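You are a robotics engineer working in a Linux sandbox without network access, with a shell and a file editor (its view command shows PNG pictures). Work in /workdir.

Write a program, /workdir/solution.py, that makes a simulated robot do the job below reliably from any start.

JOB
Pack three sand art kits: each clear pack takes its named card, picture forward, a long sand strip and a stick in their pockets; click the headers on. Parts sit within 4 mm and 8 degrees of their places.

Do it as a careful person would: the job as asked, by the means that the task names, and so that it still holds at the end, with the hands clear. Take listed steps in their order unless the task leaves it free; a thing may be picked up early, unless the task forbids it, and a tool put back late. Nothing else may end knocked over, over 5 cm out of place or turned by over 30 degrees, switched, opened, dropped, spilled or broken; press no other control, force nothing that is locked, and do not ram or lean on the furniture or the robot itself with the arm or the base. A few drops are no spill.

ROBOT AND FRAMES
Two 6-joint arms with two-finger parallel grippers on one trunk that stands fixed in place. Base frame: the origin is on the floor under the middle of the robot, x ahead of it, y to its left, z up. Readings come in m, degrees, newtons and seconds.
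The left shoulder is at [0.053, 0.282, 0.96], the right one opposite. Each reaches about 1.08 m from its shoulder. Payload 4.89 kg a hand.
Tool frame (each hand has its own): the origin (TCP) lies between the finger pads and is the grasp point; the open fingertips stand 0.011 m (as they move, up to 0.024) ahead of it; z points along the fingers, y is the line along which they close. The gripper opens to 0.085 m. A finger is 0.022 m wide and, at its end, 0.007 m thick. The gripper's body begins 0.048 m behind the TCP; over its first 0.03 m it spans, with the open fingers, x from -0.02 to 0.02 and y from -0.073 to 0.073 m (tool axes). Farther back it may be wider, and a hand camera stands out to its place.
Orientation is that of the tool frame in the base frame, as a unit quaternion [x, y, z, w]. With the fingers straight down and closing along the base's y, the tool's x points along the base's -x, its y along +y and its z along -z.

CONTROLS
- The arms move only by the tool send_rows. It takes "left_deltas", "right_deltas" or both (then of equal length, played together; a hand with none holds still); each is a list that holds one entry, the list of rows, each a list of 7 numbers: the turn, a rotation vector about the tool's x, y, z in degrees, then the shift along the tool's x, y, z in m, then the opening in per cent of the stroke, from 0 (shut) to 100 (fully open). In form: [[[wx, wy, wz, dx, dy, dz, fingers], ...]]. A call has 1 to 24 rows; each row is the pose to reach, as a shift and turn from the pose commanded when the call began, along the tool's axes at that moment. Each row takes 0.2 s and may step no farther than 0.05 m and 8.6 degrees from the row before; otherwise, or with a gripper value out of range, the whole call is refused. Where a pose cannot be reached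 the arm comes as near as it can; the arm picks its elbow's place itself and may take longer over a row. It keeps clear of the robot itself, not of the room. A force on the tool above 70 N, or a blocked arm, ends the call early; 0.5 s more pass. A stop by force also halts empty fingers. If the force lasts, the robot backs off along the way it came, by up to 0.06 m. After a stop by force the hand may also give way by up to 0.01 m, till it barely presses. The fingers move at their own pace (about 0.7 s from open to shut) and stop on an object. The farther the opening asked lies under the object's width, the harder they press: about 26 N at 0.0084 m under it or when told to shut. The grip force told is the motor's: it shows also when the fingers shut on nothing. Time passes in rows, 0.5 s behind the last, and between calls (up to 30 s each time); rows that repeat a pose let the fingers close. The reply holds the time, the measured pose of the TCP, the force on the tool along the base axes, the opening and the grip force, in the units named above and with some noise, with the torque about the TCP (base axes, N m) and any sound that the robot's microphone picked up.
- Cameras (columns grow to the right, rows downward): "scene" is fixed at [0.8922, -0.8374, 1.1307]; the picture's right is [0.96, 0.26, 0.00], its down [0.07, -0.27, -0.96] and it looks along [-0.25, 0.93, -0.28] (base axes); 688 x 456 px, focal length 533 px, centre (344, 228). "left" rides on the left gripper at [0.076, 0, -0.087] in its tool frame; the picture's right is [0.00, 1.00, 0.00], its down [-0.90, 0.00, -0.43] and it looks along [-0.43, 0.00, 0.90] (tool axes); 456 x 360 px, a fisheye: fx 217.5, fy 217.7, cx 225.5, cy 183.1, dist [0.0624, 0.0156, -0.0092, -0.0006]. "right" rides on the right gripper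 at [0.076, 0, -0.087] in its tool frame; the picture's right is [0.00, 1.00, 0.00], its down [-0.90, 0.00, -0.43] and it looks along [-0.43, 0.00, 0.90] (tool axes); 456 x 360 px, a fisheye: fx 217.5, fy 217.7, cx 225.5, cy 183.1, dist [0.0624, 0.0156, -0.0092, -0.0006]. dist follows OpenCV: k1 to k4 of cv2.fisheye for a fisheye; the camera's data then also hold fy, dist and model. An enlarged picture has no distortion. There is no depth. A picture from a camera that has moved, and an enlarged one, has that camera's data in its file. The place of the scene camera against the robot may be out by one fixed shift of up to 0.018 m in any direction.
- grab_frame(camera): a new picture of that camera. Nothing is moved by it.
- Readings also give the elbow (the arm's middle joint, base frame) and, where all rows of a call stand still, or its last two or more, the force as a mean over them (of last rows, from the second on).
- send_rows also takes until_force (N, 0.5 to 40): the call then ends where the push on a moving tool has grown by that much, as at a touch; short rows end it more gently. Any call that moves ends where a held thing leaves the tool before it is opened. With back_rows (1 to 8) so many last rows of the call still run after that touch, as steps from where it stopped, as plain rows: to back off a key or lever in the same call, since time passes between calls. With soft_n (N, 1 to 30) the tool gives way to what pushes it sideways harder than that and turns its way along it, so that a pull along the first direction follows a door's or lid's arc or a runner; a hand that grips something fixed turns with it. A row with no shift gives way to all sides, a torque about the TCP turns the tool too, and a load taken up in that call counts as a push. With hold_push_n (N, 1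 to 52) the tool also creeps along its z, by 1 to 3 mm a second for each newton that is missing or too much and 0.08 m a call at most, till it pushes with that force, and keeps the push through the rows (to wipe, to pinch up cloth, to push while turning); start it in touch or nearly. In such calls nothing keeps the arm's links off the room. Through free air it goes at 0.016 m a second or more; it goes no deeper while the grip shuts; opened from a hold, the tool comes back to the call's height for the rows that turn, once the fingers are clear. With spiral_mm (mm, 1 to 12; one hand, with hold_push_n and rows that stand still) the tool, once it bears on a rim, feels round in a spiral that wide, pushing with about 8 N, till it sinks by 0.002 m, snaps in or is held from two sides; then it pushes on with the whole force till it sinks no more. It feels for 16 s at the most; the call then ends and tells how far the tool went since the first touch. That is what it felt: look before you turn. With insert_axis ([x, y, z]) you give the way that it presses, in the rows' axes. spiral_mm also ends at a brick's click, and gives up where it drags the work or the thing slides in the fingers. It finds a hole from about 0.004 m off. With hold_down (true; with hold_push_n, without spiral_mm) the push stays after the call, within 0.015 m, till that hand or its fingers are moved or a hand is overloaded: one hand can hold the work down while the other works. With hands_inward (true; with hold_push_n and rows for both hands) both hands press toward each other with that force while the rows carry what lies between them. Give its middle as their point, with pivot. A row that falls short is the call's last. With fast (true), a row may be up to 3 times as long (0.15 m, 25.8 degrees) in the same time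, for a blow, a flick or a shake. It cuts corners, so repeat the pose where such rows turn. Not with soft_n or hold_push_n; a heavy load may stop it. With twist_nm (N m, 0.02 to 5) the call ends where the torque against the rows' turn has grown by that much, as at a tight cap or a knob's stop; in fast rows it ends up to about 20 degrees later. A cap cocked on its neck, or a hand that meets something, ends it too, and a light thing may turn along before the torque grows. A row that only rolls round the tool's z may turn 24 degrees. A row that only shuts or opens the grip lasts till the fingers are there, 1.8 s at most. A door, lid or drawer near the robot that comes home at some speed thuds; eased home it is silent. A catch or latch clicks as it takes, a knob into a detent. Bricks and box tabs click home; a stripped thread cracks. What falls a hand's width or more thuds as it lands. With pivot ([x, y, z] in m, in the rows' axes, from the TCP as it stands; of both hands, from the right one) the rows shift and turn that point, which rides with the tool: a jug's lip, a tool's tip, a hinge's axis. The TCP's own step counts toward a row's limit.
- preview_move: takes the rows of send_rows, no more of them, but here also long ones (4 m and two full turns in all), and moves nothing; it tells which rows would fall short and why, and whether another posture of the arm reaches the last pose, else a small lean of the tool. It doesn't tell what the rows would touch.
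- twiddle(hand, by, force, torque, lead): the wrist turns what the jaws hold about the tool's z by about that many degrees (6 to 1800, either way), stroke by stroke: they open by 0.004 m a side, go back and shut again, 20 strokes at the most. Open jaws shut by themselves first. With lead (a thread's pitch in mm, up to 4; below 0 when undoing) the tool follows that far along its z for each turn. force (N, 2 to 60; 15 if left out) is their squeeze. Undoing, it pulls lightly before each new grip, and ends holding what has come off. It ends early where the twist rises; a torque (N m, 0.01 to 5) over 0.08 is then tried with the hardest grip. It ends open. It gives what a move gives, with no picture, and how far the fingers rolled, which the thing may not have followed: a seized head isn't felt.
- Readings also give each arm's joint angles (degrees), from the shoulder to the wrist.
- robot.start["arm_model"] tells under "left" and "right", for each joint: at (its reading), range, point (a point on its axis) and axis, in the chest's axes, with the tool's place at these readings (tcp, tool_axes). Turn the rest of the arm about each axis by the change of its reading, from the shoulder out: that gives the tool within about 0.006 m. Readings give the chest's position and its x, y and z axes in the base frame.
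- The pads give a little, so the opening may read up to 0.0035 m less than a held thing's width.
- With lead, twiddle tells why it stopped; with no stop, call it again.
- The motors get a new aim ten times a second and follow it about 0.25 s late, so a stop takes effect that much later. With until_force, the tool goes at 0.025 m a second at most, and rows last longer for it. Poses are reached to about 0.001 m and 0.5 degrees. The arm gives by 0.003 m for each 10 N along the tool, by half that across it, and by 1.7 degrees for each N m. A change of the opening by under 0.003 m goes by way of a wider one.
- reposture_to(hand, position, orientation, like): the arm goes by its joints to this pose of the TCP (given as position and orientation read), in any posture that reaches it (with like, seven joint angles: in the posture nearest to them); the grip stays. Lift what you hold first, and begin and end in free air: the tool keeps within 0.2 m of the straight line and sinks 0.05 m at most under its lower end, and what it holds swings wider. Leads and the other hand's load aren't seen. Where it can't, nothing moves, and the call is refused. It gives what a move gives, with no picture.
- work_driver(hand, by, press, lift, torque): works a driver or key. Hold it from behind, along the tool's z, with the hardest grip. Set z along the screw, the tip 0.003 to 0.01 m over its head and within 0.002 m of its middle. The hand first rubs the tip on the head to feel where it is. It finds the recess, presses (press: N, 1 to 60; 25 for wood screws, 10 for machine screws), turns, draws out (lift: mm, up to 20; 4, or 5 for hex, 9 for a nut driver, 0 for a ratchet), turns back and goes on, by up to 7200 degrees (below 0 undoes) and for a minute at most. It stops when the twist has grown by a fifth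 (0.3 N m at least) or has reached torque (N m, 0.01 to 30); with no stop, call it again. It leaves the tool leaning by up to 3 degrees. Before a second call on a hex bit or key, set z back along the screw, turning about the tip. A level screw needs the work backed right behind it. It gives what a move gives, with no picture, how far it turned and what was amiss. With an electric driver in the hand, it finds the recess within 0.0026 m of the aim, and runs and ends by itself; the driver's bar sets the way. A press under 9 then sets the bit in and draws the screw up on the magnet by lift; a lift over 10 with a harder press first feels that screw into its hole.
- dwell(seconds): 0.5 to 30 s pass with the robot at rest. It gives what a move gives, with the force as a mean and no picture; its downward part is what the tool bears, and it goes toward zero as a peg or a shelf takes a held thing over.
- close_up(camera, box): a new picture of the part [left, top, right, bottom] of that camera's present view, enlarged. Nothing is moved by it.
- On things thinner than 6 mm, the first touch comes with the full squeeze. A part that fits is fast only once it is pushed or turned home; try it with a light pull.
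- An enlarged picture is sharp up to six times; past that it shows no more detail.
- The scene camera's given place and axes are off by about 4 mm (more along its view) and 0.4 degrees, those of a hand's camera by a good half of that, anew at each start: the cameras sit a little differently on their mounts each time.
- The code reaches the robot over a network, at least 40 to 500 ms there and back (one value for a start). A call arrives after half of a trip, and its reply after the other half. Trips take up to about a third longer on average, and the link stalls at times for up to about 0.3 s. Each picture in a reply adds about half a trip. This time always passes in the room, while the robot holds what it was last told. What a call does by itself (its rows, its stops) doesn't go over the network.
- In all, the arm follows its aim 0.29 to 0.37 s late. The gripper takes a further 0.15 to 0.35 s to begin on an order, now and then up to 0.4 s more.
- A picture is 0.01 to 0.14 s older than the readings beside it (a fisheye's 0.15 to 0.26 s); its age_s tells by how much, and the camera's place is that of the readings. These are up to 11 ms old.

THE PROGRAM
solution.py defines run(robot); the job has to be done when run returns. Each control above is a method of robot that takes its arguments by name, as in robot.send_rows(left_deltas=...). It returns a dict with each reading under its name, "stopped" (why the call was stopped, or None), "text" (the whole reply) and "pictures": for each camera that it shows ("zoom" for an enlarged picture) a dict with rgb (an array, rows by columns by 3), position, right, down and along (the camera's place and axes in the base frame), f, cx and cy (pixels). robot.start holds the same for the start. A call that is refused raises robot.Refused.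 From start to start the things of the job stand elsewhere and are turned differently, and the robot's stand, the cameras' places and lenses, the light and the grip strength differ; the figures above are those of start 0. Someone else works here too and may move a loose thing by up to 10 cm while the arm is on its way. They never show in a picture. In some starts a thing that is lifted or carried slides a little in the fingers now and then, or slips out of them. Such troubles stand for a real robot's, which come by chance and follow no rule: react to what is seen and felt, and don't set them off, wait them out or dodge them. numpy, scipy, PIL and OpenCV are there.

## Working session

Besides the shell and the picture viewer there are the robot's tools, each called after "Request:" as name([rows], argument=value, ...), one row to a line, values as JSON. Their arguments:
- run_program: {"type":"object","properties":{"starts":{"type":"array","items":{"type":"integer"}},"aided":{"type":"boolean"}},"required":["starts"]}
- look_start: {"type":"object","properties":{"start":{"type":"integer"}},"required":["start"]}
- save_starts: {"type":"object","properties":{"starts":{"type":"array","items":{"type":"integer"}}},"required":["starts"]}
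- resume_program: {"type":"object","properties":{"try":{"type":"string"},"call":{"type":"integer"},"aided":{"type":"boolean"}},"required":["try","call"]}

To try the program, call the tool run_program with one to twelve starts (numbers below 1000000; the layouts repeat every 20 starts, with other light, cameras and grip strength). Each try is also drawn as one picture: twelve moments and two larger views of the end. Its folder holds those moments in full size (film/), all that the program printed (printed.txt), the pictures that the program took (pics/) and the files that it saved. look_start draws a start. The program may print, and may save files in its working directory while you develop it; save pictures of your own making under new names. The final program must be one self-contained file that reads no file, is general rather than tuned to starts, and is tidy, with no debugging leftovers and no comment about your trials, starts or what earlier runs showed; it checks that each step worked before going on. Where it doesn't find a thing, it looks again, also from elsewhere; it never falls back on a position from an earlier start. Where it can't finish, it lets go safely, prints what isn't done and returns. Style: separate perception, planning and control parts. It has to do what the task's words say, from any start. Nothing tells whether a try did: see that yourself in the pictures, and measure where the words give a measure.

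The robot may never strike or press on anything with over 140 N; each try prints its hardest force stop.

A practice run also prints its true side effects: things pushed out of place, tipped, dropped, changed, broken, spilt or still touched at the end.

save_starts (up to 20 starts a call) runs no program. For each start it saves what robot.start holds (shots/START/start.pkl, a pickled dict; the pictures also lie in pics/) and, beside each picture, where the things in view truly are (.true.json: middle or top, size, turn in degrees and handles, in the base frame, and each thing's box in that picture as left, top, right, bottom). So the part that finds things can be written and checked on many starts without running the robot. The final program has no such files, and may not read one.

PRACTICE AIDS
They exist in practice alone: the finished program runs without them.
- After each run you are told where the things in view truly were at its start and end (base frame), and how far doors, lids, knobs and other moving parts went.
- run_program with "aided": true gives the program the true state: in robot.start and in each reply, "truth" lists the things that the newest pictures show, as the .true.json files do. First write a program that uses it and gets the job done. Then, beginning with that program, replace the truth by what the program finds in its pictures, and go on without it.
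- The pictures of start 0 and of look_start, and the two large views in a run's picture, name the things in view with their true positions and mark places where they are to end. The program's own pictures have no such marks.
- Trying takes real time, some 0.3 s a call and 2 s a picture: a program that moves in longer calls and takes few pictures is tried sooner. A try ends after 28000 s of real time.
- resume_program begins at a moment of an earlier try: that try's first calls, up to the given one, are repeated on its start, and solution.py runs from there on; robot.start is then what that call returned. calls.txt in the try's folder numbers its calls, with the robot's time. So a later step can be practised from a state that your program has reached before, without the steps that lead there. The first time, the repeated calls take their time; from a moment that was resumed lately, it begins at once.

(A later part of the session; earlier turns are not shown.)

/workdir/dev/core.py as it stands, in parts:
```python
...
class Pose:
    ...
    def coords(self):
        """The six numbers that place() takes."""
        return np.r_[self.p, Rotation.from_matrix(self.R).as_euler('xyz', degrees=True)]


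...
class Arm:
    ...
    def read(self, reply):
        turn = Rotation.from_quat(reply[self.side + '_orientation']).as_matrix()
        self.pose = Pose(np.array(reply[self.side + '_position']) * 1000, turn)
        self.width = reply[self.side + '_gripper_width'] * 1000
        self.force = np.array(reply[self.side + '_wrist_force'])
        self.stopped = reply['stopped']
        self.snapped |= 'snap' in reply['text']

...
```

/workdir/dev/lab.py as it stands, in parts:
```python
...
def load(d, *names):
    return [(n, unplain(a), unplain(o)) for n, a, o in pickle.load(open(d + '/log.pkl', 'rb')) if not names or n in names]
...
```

```bash
cd /workdir/dev; cat src/0_geometry.py
```

```text
"""Pack three sand art kits: card, sand strip and stick into each clear pack, then the headers.

Lengths are in mm and angles in degrees; only the robot's own interface uses metres.
The file has four parts: geometry and models, perception, planning, control.
"""
import itertools
from dataclasses import dataclass, replace

import cv2
import numpy as np
from scipy.spatial.transform import Rotation

# ======================================================================================
# Geometry and models
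# ======================================================================================


class Pose:
    """A rigid placement: position p and rotation matrix R."""

    def __init__(self, p=(0, 0, 0), R=np.eye(3)):
        self.p, self.R = np.array(p, float), np.array(R, float)

    def __matmul__(self, other):
        if isinstance(other, Pose):
            return Pose(self @ other.p, self.R @ other.R)
        return np.asarray(other, float) @ self.R.T + self.p

    def inv(self):
        return Pose(-self.R.T @ self.p, self.R.T)

    def raised(self, height):
        return Pose(self.p + (0, 0, height), self.R)

    def back(self, distance):
        """A hand pose drawn back along its fingers."""
        return self @ Pose((0, 0, -distance))

    def coords(self):
        """The six numbers that place() takes."""
        return np.r_[self.p, Rotation.from_matrix(self.R).as_euler('xyz', degrees=True)]


def place(x=0, y=0, z=0, roll=0, pitch=0, yaw=0):
    return Pose((x, y, z), Rotation.from_euler('xyz', (roll, pitch, yaw), degrees=True).as_matrix())


def turn_of(R):
    return Rotation.from_matrix(R).as_rotvec(degrees=True)


def near(a, b, shift, turn):
    return np.linalg.norm(a.p - b.p) < shift and np.linalg.norm(turn_of(a.R.T @ b.R)) < turn


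def unit(v):
    return v / np.maximum(np.linalg.norm(v, axis=-1, keepdims=True), 1e-9)


def lattice(xs, ys, zs):
    return np.array(list(itertools.product(*map(np.atleast_1d, (xs, ys, zs)))), float)


def box(x, y, z):
    """A box as its lowest and highest corner; a single number is a width about zero."""
    return np.array([(-s / 2, s / 2) if np.isscalar(s) else s for s in (x, y, z)], float).T


def pierces(eye, points, corners, reach=np.inf):
    """For each point whether the ray from the eye through it meets a box; a reach of 1 ends at the point."""
    rays = points - eye
    crossings = (corners[:, None] - eye) / np.where(np.abs(rays) < 1e-9, 1e-9, rays)
    return crossings.min(0).max(-1) < np.minimum(crossings.max(0).min(-1), reach)


# The hand. Poses of a hand are those of its tool frame.
DOWN = Pose(R=np.diag([-1.0, 1.0, -1.0]))
MOUNT = Pose((75.7, 0, -87.5), [[0, -0.9026, -0.4305], [1, 0, 0], [0, -0.4305, 0.9026]])
FINGER_REACH = 24.0      # shut fingertips, ahead of the tool's origin
STROKE = 85.0


def finger_reach(opening):
    return FINGER_REACH - 13 * (opening / STROKE) ** 3


def finger_boxes(opening):
    return [box(24, sorted((side * opening / 2, side * (opening / 2 + 24))), (-50, 24 - 0.15 * opening)) for side in (1, -1)]


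def ramp(value, zero, one):
    return np.clip((value - zero) / (one - zero), 0, 1)


def hues(centre, spread, least, most=1.0):
    """A colour test that gives 0 to 1 from hue (degrees), saturation and value."""
    def test(hue, saturation, value):
        off = np.abs((hue - centre + 180) % 360 - 180)
        return (ramp(off, spread + 7, spread) * ramp(saturation, least - 0.12, least)
                * ramp(saturation, most + 0.12, most) * ramp(value, 0.06, 0.12))
    return test


def either(*tests):
    return lambda *hsv: np.max([test(*hsv) for test in tests], axis=0)


def other_than(test):
    return lambda *hsv: 1 - test(*hsv)


def pale(hue, saturation, value):
    return ramp(saturation, 0.36, 0.22) * ramp(value, 0.22, 0.36)


def cream(hue, saturation, value):
    """The back of a card: a shade warmer than the white around it."""
    warmth = saturation * np.cos(np.radians(hue - 47))
    white = np.percentile(np.append(warmth[(saturation < 0.2) & (value > 0.4)], 0), 25)
    return ramp(warmth - white, 0.025, 0.05) * ramp(saturation, 0.3, 0.2) * ramp(value, 0.2, 0.3)


def sliver(hue, saturation, value):
    """A thin line of bamboo, even against wood."""
    ridge = cv2.morphologyEx(saturation * value, cv2.MORPH_TOPHAT, cv2.getStructuringElement(cv2.MORPH_ELLIPSE, (13, 13)))
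    return ramp(ridge, 0.02, 0.08) * hues(36, 9, 0.3, 0.7)(hue, saturation, value)


WOOD = hues(33, 8, 0.36, 0.62)
BAMBOO = hues(36, 7, 0.38, 0.68)
LIME = hues(59, 9, 0.38, 0.62)
RED = hues(0, 11, 0.36)
HEADER_COLOURS = either(RED, hues(28, 24, 0.64))
PURPLE, BLUE, GREEN = hues(277, 22, 0.3), hues(222, 18, 0.35), hues(120, 28, 0.3)
YELLOW, PINK = hues(51, 7, 0.58), hues(353, 12, 0.4)
SAND_COLOURS = either(PURPLE, BLUE, GREEN, YELLOW, PINK)
NOT_WOOD = other_than(WOOD)
PALE_LIME, PALE_BAMBOO = hues(59, 11, 0.22, 0.7), hues(35, 9, 0.25, 0.75)      # inside a pack, or in the lamps' glare
EITHER_FACE = either(PALE_LIME, cream)


@dataclass(frozen=True, eq=False)
class Kind:
    """A sort of part. Its frame lies in the middle of its foot: x through it, y along it, z up."""
    name: str
    boxes: tuple        # its shape
    colour: object
    probes: tuple       # (colour test, weight, points) that mark it out in a picture
    marks: tuple        # the same for a part that has fallen
    clear: float        # how well these marks fit in a sure find
    rest: float         # its pitch when it lies on the counter
    foot: float         # height of its foot over the counter while it waits
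    play: tuple         # how far its waiting pose may differ from a rough find
    thickness: float    # between the finger pads
    bite: float         # how far below its top the fingertips hold it
    pocket: tuple       # where its foot ends up, in the frame of a pack

    @property
    def height(self):
        return max(b[1, 2] for b in self.boxes)

    @property
    def middle(self):
        return np.array((0, 0, self.height / 2))

    @property
    def core(self):
        """The ends of the middle stretch of its axis."""
        return lattice(0, 0, (0.3 * self.height, 0.7 * self.height))

    def points(self, count):
        """Points spread through the part, that many along each edge."""
        return np.concatenate([lattice(*np.linspace(*corners, count).T) for corners in self.boxes])


CARD = Kind('card', (box(1, 77, (0, 118)),), LIME,
            ((LIME, 1.0, lattice(-5, (-33, -18, 18, 33), 112)),
             (LIME, 1.0, lattice(-3, (-33, 33), (35, 60, 85))),
             (LIME, -0.5, lattice(-4, (-45, 45), (50, 75, 100))),
             (LIME, -0.5, lattice(-6, (-25, 0, 25), 126))),
            ((EITHER_FACE, 1.0, lattice(0, (0, -34, -17, 17, 34), (59, 5, 23, 41, 77, 95, 113))),
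             (EITHER_FACE, -0.5, lattice(0, (-44, 44), range(5, 114, 18))),
             (EITHER_FACE, -0.5, lattice(0, range(-34, 35, 17), (-6, 124)))),
            clear=0.72, rest=90, foot=5, play=(8, 6, 1.5, 1, 5, 12), thickness=1, bite=20, pocket=(5.4, 0, -121))
STRIP = Kind('strip', (box(1, 21.5, (0, 68)),), SAND_COLOURS,
             ((PURPLE, 0.8, lattice(0, (0, -6, 6), 61)),
              (BLUE, 0.7, lattice(0, (0, -6, 6), 47.5)),
              (GREEN, 0.5, lattice(0, (0, -6, 6), 34)),
              (SAND_COLOURS, -0.6, lattice(0, (-17, 17), (47, 61)))),
             (*((colour, 0.2, lattice(0, (0, -6, 6), (z, z - 3, z + 3)))
                for colour, z in ((GREEN, 34), (PURPLE, 61), (BLUE, 47.5), (YELLOW, 20.5), (PINK, 7))),
              (SAND_COLOURS, -0.5, lattice(0, (-14, 14), range(7, 62, 9)))),
             clear=0.56, rest=90, foot=4, play=(6, 6, 1.5, 1, 2, 3), thickness=6, bite=18, pocket=(-2.7, 18.9, -71))
STRIP_PILLOWS = box(5.2, 18, (1, 67))
STICK = Kind('stick', (box(2.7, 2.7, (0, 90)),), BAMBOO,
             ((BAMBOO, 2.0, lattice(0, 0, (80, 72, 76, 84))),
              (BAMBOO, -1.2, lattice(0, (-6, 6), (72, 78, 84))),
              (BAMBOO, -0.6, lattice(0, 0, (95, 99)))),
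             ((sliver, 1.0, lattice(0, 0, range(3, 88, 4))),
              (sliver, -0.3, lattice(0, 0, (-8, -4, 94, 98)))),
             clear=0.8, rest=90, foot=4, play=(6, 6, 0, 5, 5, 0), thickness=3, bite=20, pocket=(-2.7, -26.8, -93))
HEADER = Kind('header', (box(24, 91, (0, 10)), box(3, 80, (10, 42))), HEADER_COLOURS,
              ((RED, 1.0, lattice(0, (18, -18, -35, 35), 38)),
               (HEADER_COLOURS, 1.0, lattice((-9, 9), (-40, -20, 0, 20, 40), 6)),
               (HEADER_COLOURS, -0.5, lattice(0, (-54, 54), (0, 40))),
               (HEADER_COLOURS, -0.5, lattice((-21, 21), (-38, 0, 38), 0))),
              ((HEADER_COLOURS, 0.2, lattice(0, range(-36, 37, 12), (14, 21, 28))),
               (RED, 0.3, lattice(0, range(-39, 40, 13), 41)),
               (RED, 0.1, lattice(0, (-39, 39), (20, 30, 36))),
               (HEADER_COLOURS, 0.4, lattice((-11, 11), (-44, -30, 0, 30, 44), (1, 9))),
               (HEADER_COLOURS, -0.1, lattice((-12, 12), (-49, 49), (0, 10))),
               (HEADER_COLOURS, -0.1, lattice((-16, 16), (-44, 0, 44), (-3, 13))),
               (HEADER_COLOURS, -0.1, lattice((-4, 4), (-42, 0, 42), 46))),
              clear=0.74, rest=108, foot=0, play=(10, 16, 1.5, 0, 0, 14), thickness=3, bite=21, pocket=(0, 0, -8))

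KINDS = (CARD, STRIP, STICK, HEADER)

# The stand. Its frame lies on its top face, under the middle pack; x points away from the labels.
PITCH = 97.0
PACK_OFFSETS = (PITCH, 0.0, -PITCH)
STAND_HEIGHT = 27.0
COUNTER = box(3000, 3000, (-127, -STAND_HEIGHT))
STAND = box((-29, 33), 318, (-STAND_HEIGHT, 0))
LANE = -47.0            # parts are carried this far in front of the packs
LANE_END = 131.0        # and come onto that lane here, short of the gaps at the stand's ends
LEDGE = -96.0           # no part is slid further out than this towards the counter's front edge
LABELS = tuple(b + (0, y, 0) for y in PACK_OFFSETS
               for b in (box((-26.2, -8.2), 60, 0), box((-28.9, -28.9), 60, (-21.8, -3.8))))
LABEL_MARGIN = box((-31, -24), 318, (-6, 2))      # round the thin line of wood between the upper and the lower labels
BETWEEN_LABELS = (48, -48, 40, -40, 57, -57, 138, -138, 152, -152)
ON_LABELS = [y + dy for y in PACK_OFFSETS for dy in (-23, 0, 23)]
STAND_PROBES = ((WOOD, 1.0, lattice(-17, BETWEEN_LABELS, 0)),
                (WOOD, 1.0, lattice(-29, BETWEEN_LABELS, -13)),
                (WOOD, -1.0, lattice(-17, ON_LABELS, 0)),
                (WOOD, -1.0, lattice(-29, ON_LABELS, -13)))

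# The block that holds strips and sticks. Its frame lies at the foot of the middle strip.
BLOCK = box(160, (-60, 26), (-4, 18))
ROW_OF_STICKS = box(135, (-48, -40), (0, 92))

# The card rack: a rail in the frame of the card that stands in it, the board in that of the middle card.
RAIL = box(24, 72, (-5, 17))
BOARD = box(142, 248, (-5, 0))

# A pack. Its frame lies in the middle of its rim's top face; it leans in the stand's slot.
PACK_IN_STAND = place(-3.4, 0, 104.8, pitch=-2)
PACK_ROCK_RADIUS = 116.0
RIM = box(18.4, 86, (-10, 0))
PACKS = box(22, 282, (-126, 0))
BACK_BOARD = box((7.2, 9.2), 84, (-126, 0))

# How much ink (0 to 9) each cell of a coarse grid holds, on the stand's labels and on the cards.
LABEL_PRINTS = {
    'fish': '113543525452514311004611828432937400004842822283927400002400525552504200',
    'car': '111455215414654111002801117716529000002902267856675000000466261154216100',
    'deer': '164515543555346551290468531753164291290568421742166750176516664565442161'}
CARD_PRINTS = {
    'fish': '00000000000021001457651036657770411555405435955564344384467684000146843024637552',
    'car': '00004200000495100005487101634664274515605649332055664700363406300363366322265784',
    'deer': '00000033001000121550000095500000774554564155386300354643003546430026286312795456'}
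```

```bash
cd /workdir/dev; sed -n 1,400p src/1_perception.py
```

```text
# ======================================================================================
# Perception
# ======================================================================================


class View:
    """A picture with the pose of the hand and of the camera that took it."""

    def __init__(self, picture, tool, mount, balance):
        self.picture, self.tool, self.camera = picture, tool, tool @ mount
        self.rgb = (picture['rgb'] * balance).astype(np.float32)
        self.size = np.array(self.rgb.shape[1::-1])
        self.maps = {}

    def project(self, points):
        """Pixel indices (column, row) of points in the base frame."""
        lens, local = self.picture, self.camera.inv() @ points
        if lens.get('model') == 'fisheye':
            radius = np.maximum(np.hypot(local[..., :1], local[..., 1:2]), 1e-9)
            angle = np.arctan2(radius, local[..., 2:])
            flat = local[..., :2] / radius * angle * np.polyval([*lens['dist'][::-1], 1], angle ** 2)
        else:
            flat = local[..., :2] / np.maximum(local[..., 2:], 1e-3)
        return flat * (lens['f'], lens.get('fy', lens['f'])) + (lens['cx'] - 0.5, lens['cy'] - 0.5)

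    def square_around(self, points):
        """The smallest square of this picture that holds the points, as close_up takes it."""
        pixels = self.project(points)
        low, high = pixels.min(0), pixels.max(0)
        side = int(np.clip((high - low).max(), 76, self.size.min()))
        corner = np.clip((low + high - side) / 2, 0, self.size - side).astype(int)
        return [int(v) for v in (*corner, *(corner + side))]

    def holds(self, pixels):
        return ((pixels > 2) & (pixels < self.size - 3)).all(-1)

    def colour_map(self, test):
        if test not in self.maps:
            hsv = cv2.cvtColor(cv2.GaussianBlur(self.rgb / 255, (0, 0), 0.6), cv2.COLOR_RGB2HSV)
            self.maps[test] = test(*cv2.split(hsv)).astype(np.float32)
        return self.maps[test]

    def share(self, test, points):
        """How well each of the points passes a colour test."""
        pixels = self.project(points)
        columns, rows = np.moveaxis(np.clip(pixels.round(), 0, self.size - 1).astype(int), -1, 0)
        return self.colour_map(test)[rows, columns] * self.holds(pixels)


def sample(image, pixels):
    return cv2.remap(image, pixels.astype(np.float32), None, cv2.INTER_LINEAR, borderMode=cv2.BORDER_REPLICATE)


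def white_balance(view):
    """Gains that make the grey and white parts of a wide picture neutral."""
    pixels = view.picture['rgb'].reshape(-1, 3).astype(float)
    pixels = pixels[(pixels.min(1) > 70) & (pixels.max(1) < 245)]
    gains = np.ones(3)
    for limit in (0.25, 0.12, 0.08, 0.08):
        balanced = pixels * gains
        grey = pixels[np.ptp(balanced, axis=1) < limit * balanced.max(1)]
        if len(grey) > 500:
            gains = np.median(grey[:, 1:2] / grey, axis=0)
    return gains


def scan(views, probes, spots, yaws, least=0.45):
    """Rough poses, best first, at which a pattern of colour probes fits the views."""
    test, _, points = probes[0]
    likely = spots[np.max([v.share(test, spots + points.mean(0)) for v in views], axis=0) > 0.2]
    found = []
    for yaw in yaws:
        turn = place(yaw=yaw)
        score = sum(weight * view.share(colour, likely[:, None] + turn @ offsets).mean(1)
                    for view in views for colour, weight, offsets in probes) / (2 * len(views))
        found += [(s - 1e-3 * abs(yaw), Pose(p, turn.R)) for s, p in zip(score[score > least], likely[score > least])]
    body = np.concatenate([offsets for _, weight, offsets in probes if weight > 0])
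    claimed = [np.zeros(view.size[::-1], np.float32) for view in views]
    best = []
    for _, pose in sorted(found, key=lambda item: -item[0])[:4000]:
        pixels = [view.project(pose @ body) for view in views]
        if max(sample(mask, p[None]).mean() for mask, p in zip(claimed, pixels)) < 0.35:
            best.append(pose)
            for mask, p in zip(claimed, pixels):
                hull = cv2.convexHull(p.round().astype(np.int32))
                cv2.fillConvexPoly(mask, hull, 1)
                cv2.polylines(mask, [hull], True, 1, 1 + mask.shape[0] // 60)
    return best


def outline(boxes, eye, spacing):
    """Points on the silhouette of boxes as seen from the eye, with their along and outward directions."""
    rows, axes = [], np.eye(3)
    for corners, along, (i, j) in itertools.product(boxes, range(3), lattice((0, 1), (0, 1), 0)[:, :2].astype(int)):
        a, b = (along + 1) % 3, (along + 2) % 3
        out_a, out_b = (2 * i - 1) * axes[a], (2 * j - 1) * axes[b]
        base = corners[i, a] * axes[a] + corners[j, b] * axes[b]
        if ((eye - base) @ out_a > 0) != ((eye - base) @ out_b > 0):
            low, high = corners[:, along]
            count = int(np.ceil((high - low) / spacing))
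            rows += [(base + (low + (k + 0.5) / count * (high - low)) * axes[along], axes[along], out_a + out_b)
                     for k in range(count)]
    rows = np.array(rows)
    inner = np.any([pierces(eye, rows[:, 0] + 0.2 * rows[:, 2], corners) for corners in boxes], axis=0)
    return rows[~inner].transpose(1, 0, 2)


STEP = 0.5      # pixels between the samples of an edge profile


def edge_profiles(view, boxes, pose, pivot, colour, keep, span):
    """Edge strength across a model's outline, and how far the outline moves with each coordinate."""
    eye = pose.inv() @ view.camera.p
    points, along, outward = outline(boxes, eye, 5 * np.linalg.norm(eye) / view.picture['f'])
    used = view.holds(view.project(pose @ points)) & keep(points)
    points, along, outward = points[used], along[used], outward[used]
    pixels = view.project(pose @ points)
    tangent = unit(view.project(pose @ (points + 0.1 * along)) - pixels)
    normal = tangent[:, ::-1] * (1, -1)
    normal *= np.sign(np.sum(normal * (view.project(pose @ (points + 0.1 * outward)) - pixels), 1, keepdims=True))
    motion = np.stack([np.sum(normal * (view.project(pose @ pivot @ place(*nudge) @ (points - pivot.p)) - pixels), 1)
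                       for nudge in 0.01 * np.eye(6)], 1) / 0.01
    if not len(points):
        return np.zeros((0, 2 * span + 1)), np.zeros((0, 2 * span + 1)), motion
    across = pixels[:, None] + STEP * np.arange(-span, span + 1)[:, None] * normal[:, None]
    normal, tangent = normal[:, None], tangent[:, None]
    step = np.linalg.norm(sum(sample(view.rgb, across + normal + k * tangent) - sample(view.rgb, across - normal + k * tangent)
                              for k in (-1.5, 0, 1.5)), axis=-1) / 3
    merit = np.ones_like(step)
    if colour:
        tint = view.colour_map(colour)
        merit = sample(tint, across - 2.2 * normal) * (1 - 0.75 * sample(tint, across + 2.2 * normal))
    return step, merit, motion


def search_edges(step, merit, motion, spans):
    """The change of pose within the spans that lays the most outline on edges."""
    strength = (merit * step / (step + 25)).astype(np.float32)
    rows, middle = np.arange(len(strength)), strength.shape[1] // 2
    cloud = np.random.default_rng(0).uniform(-1, 1, (3000, 6)) * spans
    cloud[0], best = 0, np.zeros(6)
    for scale in (1, 0.45, 0.2, 0.08):
        trials = np.clip(best + scale * cloud, -spans, spans)
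        blur = max(0.6, 0.12 * scale * np.linalg.norm(motion * spans, axis=1).mean()) / STEP
        smooth = cv2.GaussianBlur(strength, (2 * int(3 * blur) + 1, 1), blur)
        columns = np.clip((trials @ motion.T / STEP).round().astype(int) + middle, 0, 2 * middle)
        best = trials[np.argmax(smooth[rows, columns].sum(1))]
    return best


def nearest_edges(step, merit):
    """For each profile the offset in pixels of the edge near its middle, and how much that edge counts."""
    rows, middle = np.arange(len(step)), step.shape[1] // 2
    offsets = STEP * np.arange(-middle, middle + 1)
    peak = (step >= np.roll(step, 1, 1)) & (step > np.roll(step, -1, 1))
    peak[:, [0, 1, -2, -1]] = False
    worth = peak * merit * step / (step + 25)
    column = np.clip(np.argmax(worth * np.exp(-offsets ** 2 / 12), 1), 2, 2 * middle - 2)
    before, top, after = (step[rows, column + k] for k in (-2, 0, 2))
    bend = np.minimum(before - 2 * top + after, -1e-3)
    return offsets[column] + STEP * np.clip((before - after) / bend, -1, 1), worth[rows, column]


def fit(views, boxes, guess, spans, colour=None, keep=lambda points: np.ones(len(points), bool)):
    """Lay the outline of a model on the edges in the views.

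    spans tells how far each coordinate of the guess may be off, in the guess's own frame; keep picks
    the outline points that are in sight. Gives the pose and the share of the outline that lies on edges.
    """
    spans, change = np.array(spans, float), np.zeros(6)
    points = outline(boxes, guess.inv() @ views[0].camera.p, 2)[0]
    pivot = Pose(points[keep(points)].mean(0))
    for reach in (1, 0.3, 0, 0, 0):
        pose = guess @ pivot @ place(*change) @ pivot.inv()
        span = 9
        if reach:
            motion = np.concatenate([edge_profiles(v, boxes, pose, pivot, None, keep, 1)[2] for v in views])
            span += int(min(np.max(np.abs(motion) @ spans, initial=0) * reach, 150) / STEP)
        profiles = [edge_profiles(v, boxes, pose, pivot, colour, keep, span) for v in views]
        step, merit, motion = map(np.concatenate, zip(*profiles))
        if len(step) < 8:
            return guess, 0.0
        if reach:
            change += search_edges(step, merit, motion, spans * reach)
            continue
        offsets, worth = nearest_edges(step, merit)
        scaled, update = motion * spans, np.zeros(6)
        for _ in range(4):
            weights = worth / (1 + (offsets - scaled @ update) ** 2)
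            update = np.linalg.solve(scaled.T * weights @ scaled + 6 * np.eye(6),
                                     scaled.T * weights @ offsets - 6 * change / np.maximum(spans, 1e-9))
        change += update * spans
    support = np.mean((worth > 0.15) & (np.abs(offsets - scaled @ update) < 1.6))
    return guess @ pivot @ place(*change) @ pivot.inv(), float(support)


def camera_mount(view, width):
    """Where the camera really sits on the hand, from the open finger pads in its picture; None if unclear."""
    pads = [box(22, sorted((side * width / 2, side * (width / 2 + 7))), (-26, 11)) for side in (1, -1)]
    tool, support = fit([view], pads, view.tool, (6, 6, 6, 0, 0, 0), keep=lambda p: (p[:, 2] < 7) | (abs(p[:, 0]) < 7))
    return tool.inv() @ view.camera if support > 0.55 else None


def spot_stand(views):
    """Rough poses of the stand, anywhere within the arms' reach."""
    spots = lattice(np.arange(450, 1100, 7), np.arange(-600, 600, 7), np.arange(700, 900, 14))
    return scan(views, STAND_PROBES, spots, range(-18, 19, 6))


def measure_stand(view, rough):
    fits = (fit([view], LABELS, rough @ place(yaw=turn), (22, 14, 22, 0, 0, 4), NOT_WOOD) for turn in (0, -6, 6, -12, 12))
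    return next((stand for stand, support in fits if support > 0.7), None)


def spot_parts(views, kind, stand, centre=(780, 0), reach=(340, 700), spacing=4):
    """Rough poses of the parts of a kind that wait on the counter about the centre."""
    xs, ys = (np.arange(c - r, c + r, spacing) for c, r in zip(centre, reach))
    yaw = stand.coords()[5]
    yaws = {HEADER: range(-90, 90, 10), CARD: (yaw - 15, yaw, yaw + 15)}.get(kind, (yaw,))
    return scan(views, kind.probes, lattice(xs, ys, stand.p[2] - STAND_HEIGHT + kind.foot), yaws)


def measure_parts(views, kind, roughs):
    """The exact poses of the cards, strips or sticks in a rack that the views bear out, the clearest first."""
    fits = [fit(views, kind.boxes, rough, kind.play, kind.colour, lambda p: p[:, 2] >= 24) for rough in roughs[:8]]

    def distinct(a, b):     # neither the same place nor the same line of sight
        rays = [[unit((pose @ (0, 0, 0.7 * kind.height) - view.camera.p)[:2]) for pose in (a, b)] for view in views]
        return np.linalg.norm(a.p - b.p) > 12 and all(np.linalg.norm(p - q) > 0.01 for p, q in rays)

    found = []
    for pose, support in sorted(fits, key=lambda item: -item[1]):
        if support > 0.55 and all(distinct(pose, other) for other in found):
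            found.append(pose)
    return found


def in_sight(view, points, blockers):
    """For each point whether none of the blockers (pose, box) hides it."""
    hidden = [pierces(pose.inv() @ view.camera.p, pose.inv() @ points, corners, 1) for pose, corners in blockers]
    return ~np.any(hidden, axis=0)


def lines_up_with(views, points, pose, corners):
    """Whether the points show against a box in every view."""
    return all(pierces(pose.inv() @ view.camera.p, pose.inv() @ points, corners).all() for view in views)


def measure_header(view, rough, blockers):
    """The exact pose of a header that stands on the counter near a rough find; None if none does."""
    nearby = np.arange(-45, 46, 3)
    fits = []
    for guess in (rough, *scan([view], HEADER.probes, rough.p + lattice(nearby, nearby, 0), range(-90, 90, 6))[:2]):
        def keep(points):
            return in_sight(view, guess @ points, blockers)
        if keep(outline(HEADER.boxes, guess.inv() @ view.camera.p, 3)[0]).mean() > 0.45:
            fits.append(fit([view], HEADER.boxes, guess, HEADER.play, HEADER.colour, keep))
    seen, support = max(fits, key=lambda item: item[1], default=(None, 0))
    return seen if support > 0.65 else None


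def tumbled(kind, count, rng):
    """Turns that a fallen part may have: most lie at rest, some lean or stand."""
    def mostly_none(spread):
        return rng.uniform(-spread, spread, count) * (rng.random(count) < 0.4)
    angles = np.c_[rng.uniform(0, 360, count), kind.rest * (rng.random(count) < 0.8) + mostly_none(90), mostly_none(90)]
    return Rotation.from_euler('ZYZ', angles, degrees=True)


def spot_fallen(views, kind, centre, reach, doubt, counter):
    """Rough poses, best first, of the parts of a kind that lie or lean in any way about the centre."""
    rng, spacing = np.random.default_rng(0), 2 if kind is STICK else 3
    sides = np.arange(-reach, reach, spacing)
    spots = centre + lattice(sides, sides, np.arange(-15, 1.5 * reach, spacing))
    spots = spots[sum(view.share(kind.marks[0][0], spots) for view in views) > 0.6 * len(views)]
    if not len(spots):
        return []

    def scores(places, turns):
        axes = turns.as_matrix().transpose(0, 2, 1)
        sunk = counter - places[:, 2] - ((kind.points(2) - kind.middle) @ axes)[..., 2].min(1)
        return sum(weight * view.share(test, places[:, None] + (points - kind.middle) @ axes).mean(1)
                   for view in views for test, weight, points in kind.marks) / len(views) - ramp(sunk, 4, 30)

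    places, turns = rng.choice(spots, 25000), tumbled(kind, 25000, rng)
    best = np.argsort(-scores(places, turns))[:150]
    for step in np.geomspace(7, 0.3, 14):       # each guess climbs on by itself, with 30 tries a step
        parents = np.repeat(best, 30)
        jolts = step * rng.normal(size=(len(parents), 6)) * rng.random((len(parents), 1))
        jolts[::30] = 0
        places, turns = places[parents] + jolts[:, :3], Rotation.from_rotvec(2 * jolts[:, 3:], degrees=True) * turns[parents]
        score = scores(places, turns)
        best = 30 * np.arange(len(best)) + score.reshape(-1, 30).argmax(1)
    found = []
    for k in sorted(best, key=lambda k: -score[k]):
        if score[k] > kind.clear - doubt and all(np.linalg.norm(places[k] - pose @ kind.middle) > 0.4 * kind.height for pose in found):
            found.append(Pose(places[k], turns[k].as_matrix()) @ Pose(-kind.middle))
    return found


def levelled(kind, part):
    """The pose of a fallen part, made to lie exactly level where it nearly does."""
    yaw, pitch, spin = Rotation.from_matrix(part.R).as_euler('ZYZ', degrees=True)
    if abs(pitch - kind.rest) < (2.5 if kind is CARD else 5):
        pitch = kind.rest
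    if kind is STICK:       # it has no faces and no top: if it is steep, it is taken to stand as the others do
        yaw, pitch = (yaw, pitch) if pitch <= 90 else (yaw + 180, 180 - pitch)
        spin = -yaw if pitch < 40 else 0
    elif abs(spin - 90 * round(spin / 90)) < (2.5 if kind is CARD else 12):
        spin = 90 * round(spin / 90)
    turn = Rotation.from_euler('ZYZ', (yaw, pitch, spin), degrees=True).as_matrix()
    return Pose(part @ kind.middle, turn) @ Pose(-kind.middle)


def measure_fallen(views, kind, rough):
    """The exact pose of a fallen part near a rough find; None if the views do not bear it out."""
    spans = (3, 3, 1, 4, 4, 0) if kind is STICK else (4, 4, 4, 5, 8, 8)
    seen, support = fit(views, kind.boxes, rough, spans, EITHER_FACE if kind is CARD else kind.colour)
    return levelled(kind, seen) if support > (0.35 if kind is STRIP else 0.45) else None


def ink(view, corner, across, down, cells):
    """How dark the print is in each cell of a flat patch, with zero mean and unit length."""
    fine = 10 * np.array(cells)
    a, b = np.meshgrid(*((np.arange(n) + 0.5) / n for n in fine))
    patch = sample(view.rgb, view.project(corner + a[..., None] * across + b[..., None] * down))[..., :2].sum(-1)
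    paper = cv2.morphologyEx(patch, cv2.MORPH_CLOSE, np.ones((15, 15), np.uint8))
    cell = cv2.resize(1 - patch / np.maximum(paper, 1), cells, interpolation=cv2.INTER_AREA).ravel()
    return unit(cell - cell.mean())


def label_ink(view, stand, offset):
    return ink(view, stand @ (-9.7, offset + 27, 0), stand.R @ (0, -54, 0), stand.R @ (-15, 0, 0), (18, 4))


def card_ink(view, card):
    return ink(view, card @ (-0.5, 34, 113), card.R @ (0, -68, 0), card.R @ (0, 0, -87), (8, 10))


def likeness(seen, known):
    """How well the ink seen matches each of the known prints, up to 1."""
    digits = {name: np.array(list(text), float) for name, text in known.items()}
    return {name: seen @ unit(d - d.mean()) for name, d in digits.items()}


def name_prints(inks, known):
    """A different name for each print, from the known ones; None unless every match is clear."""
    match = [likeness(seen, known) for seen in inks]
    names = [max(scores, key=scores.get) for scores in match]
    clear = all(scores[name] > 0.5 for scores, name in zip(match, names))
    return names if clear and len(set(names)) == len(names) else None


def read_card(views, card):
    """The name of a card that may be turned any way, and its pose the right way round; None if unclear."""
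    readings = []
    for view in views:
        seen, _ = fit([view], CARD.boxes, card, (4, 3, 5, 3, 4, 2), EITHER_FACE)
        for yaw, roll in itertools.product((0, 180), repeat=2):
            turn = Pose(CARD.middle) @ place(roll=roll, yaw=yaw) @ Pose(-CARD.middle)
            if ((seen @ turn).inv() @ view.camera.p)[0] < 0:
                readings += [(match, name, card @ turn) for name, match in likeness(card_ink(view, seen @ turn), CARD_PRINTS).items()]
    match, name, card = max(readings, key=lambda reading: reading[0])
    return (name, card) if match > 0.5 else None


def measure_pack(view, pack):
    """From above: the pack's place across its slot, by the white back boards' top edge; None if unclear."""
    boards = [BACK_BOARD + (0, y, 0) for y in PACK_OFFSETS]
    seen, support = fit([view], boards, pack, (10, 0, 0, 0, 0, 0.6), NOT_WOOD,
                        lambda p: (p[:, 2] == 0) & (p[:, 0] == BACK_BOARD[1, 0]))
    return seen if support > 0.15 else None


def measure_across(view, kind, part):
    """From the holding hand: a held part's pose, put right in the direction in which the fingers close."""
    spans = {HEADER: (2, 0, 0, 0, 0, 1.5), CARD: (1.5, 0, 0, 0, 1, 0)}.get(kind, (1.5, 0, 0, 0, 0, 0))
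    boxes = (STRIP_PILLOWS,) if kind is STRIP else kind.boxes
    seen, support = fit([view], boxes, part, spans, kind.colour, lambda p: p[:, 2] < 0.55 * kind.height)
    return seen if support > 0.2 else part


def measure_rim(view, pack):
    """From the front: the pack's place along its slot and its height; None if unclear."""
    seen, support = fit([view], [RIM + (0, y, 0) for y in PACK_OFFSETS], pack, (1.5, 4, 3, 0.3, 0, 0), pale)
    return seen if support > 0.3 else None


def measure_along(view, kind, part):
    """From the front: a held part's pose, put right in the plane of the finger pads; None if it is not there."""
    seen, support = fit([view], kind.boxes, part, (0, 12, 14, 12, 0, 0), kind.colour,
                        lambda p: p[:, 2] < kind.height - kind.bite - 6)
    if support < 0.3:
        return None
    if kind in (STRIP, STICK):      # their outlines tell little of their height: see where the foot's colour ends
        heights = np.arange(-38, 38, 0.25)
        shares = view.share(PINK if kind is STRIP else BAMBOO, seen @ lattice(0, 0, heights))
        rise = np.correlate(shares, np.repeat((-1, 1), 32)) / 32
```

```bash
cd /workdir/dev; ls ../runs/037_start446 | head -20; cat wrap.py; python - <<'E'
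exec(open('lab.py').read())
d='/workdir/runs/037_start446'
if os.path.exists(d+'/log.pkl'):
    for n,a,o in load(d):
        print(n, [x.coords() for x in o][:2] if n=='spot_stand' else (o.coords() if isinstance(o,Pose) else o))
E
```

```text
calls.txt
film
film.png
log.pkl
pics
printed.txt
solution.py


# ---------------------------------------------------------------- development wrapper
import pickle, time, traceback
DEVLOG = []
def plain(o, seen={}):
    if isinstance(o, View):
        if not hasattr(o, '_png'):
            o._png = cv2.imencode('.png', o.picture['rgb'])[1].tobytes()
        pic = {k: v for k, v in o.picture.items() if k != 'rgb'}
        ok = o.picture['rgb'].reshape(-1, 3).astype(float).sum(0)
        return {'_': 'View', 'png': o._png, 'pic': pic, 'tool': plain(o.tool), 'camera': plain(o.camera), 'balance': o.rgb.reshape(-1, 3).astype(float).sum(0) / ok}
    if isinstance(o, Pose): return {'_': 'Pose', 'p': o.p, 'R': o.R}
    if type(o).__name__ == 'Kind': return {'_': 'Kind', 'name': o.name}
    if isinstance(o, tuple) and hasattr(o, '_fields'): return tuple(plain(x) for x in o)
    if isinstance(o, (list, tuple)): return type(o)(plain(x) for x in o)
    if isinstance(o, dict): return {k: plain(v) for k, v in o.items()}
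    if hasattr(o, '__dataclass_fields__'): return {'_': 'data', 'cls': type(o).__name__, 'f': {k: plain(getattr(o, k)) for k in o.__dataclass_fields__}}
    if callable(o): return None
    return o
def note(name, *args, out=None):
    DEVLOG.append((name, plain(args), plain(out)))
def _spy(name):
    f = globals()[name]
    def g(*a, **k):
        args = plain(a)
        out = f(*a, **k)
        DEVLOG.append((name, args, plain(out)))
        return out
    globals()[name] = g
for _n in SPY:
    if _n in globals(): _spy(_n)
_run = run
def run(robot):
    try:
        _run(robot)
    except Exception:
        print(traceback.format_exc()[-1500:])
    finally:
        pickle.dump(DEVLOG, open('log.pkl', 'wb'))
spot_stand [array([716.,  23., 798.,   0.,   0.,   6.])]
camera_mount [ 76.85  -0.57 -88.51 -25.5    0.    90.  ]
measure_stand None
camera_mount [ 76.88  -0.61 -88.49 -25.5    0.    90.  ]
measure_stand None
camera_mount [ 76.92  -0.64 -89.14 -25.5    0.    90.  ]
measure_stand None
camera_mount [ 74.11  -0.6  -82.95 -25.5    0.    90.  ]
measure_stand None
camera_mount [ 74.11  -0.56 -82.95 -25.5    0.    90.  ]
measure_stand None
camera_mount [ 74.08  -0.59 -83.11 -25.5    0.    90.  ]
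measure_stand None
spot_stand []
spot_stand []
spot_stand [array([709., -82., 798.,   0.,   0.,   0.])]
camera_mount [ 76.83  -0.58 -88.5  -25.5   -0.    90.  ]
measure_stand None
camera_mount [ 76.89  -0.62 -88.51 -25.5    0.    90.  ]
measure_stand None
camera_mount [ 76.85  -0.6  -89.13 -25.5    0.    90.  ]
measure_stand None
camera_mount [ 74.08  -0.56 -82.99 -25.5    0.    90.  ]
measure_stand None
camera_mount [ 74.12  -0.55 -82.98 -25.5    0.    90.  ]
measure_stand None
camera_mount [ 74.1   -0.55 -83.02 -25.5    0.    90.  ]
measure_stand None
```

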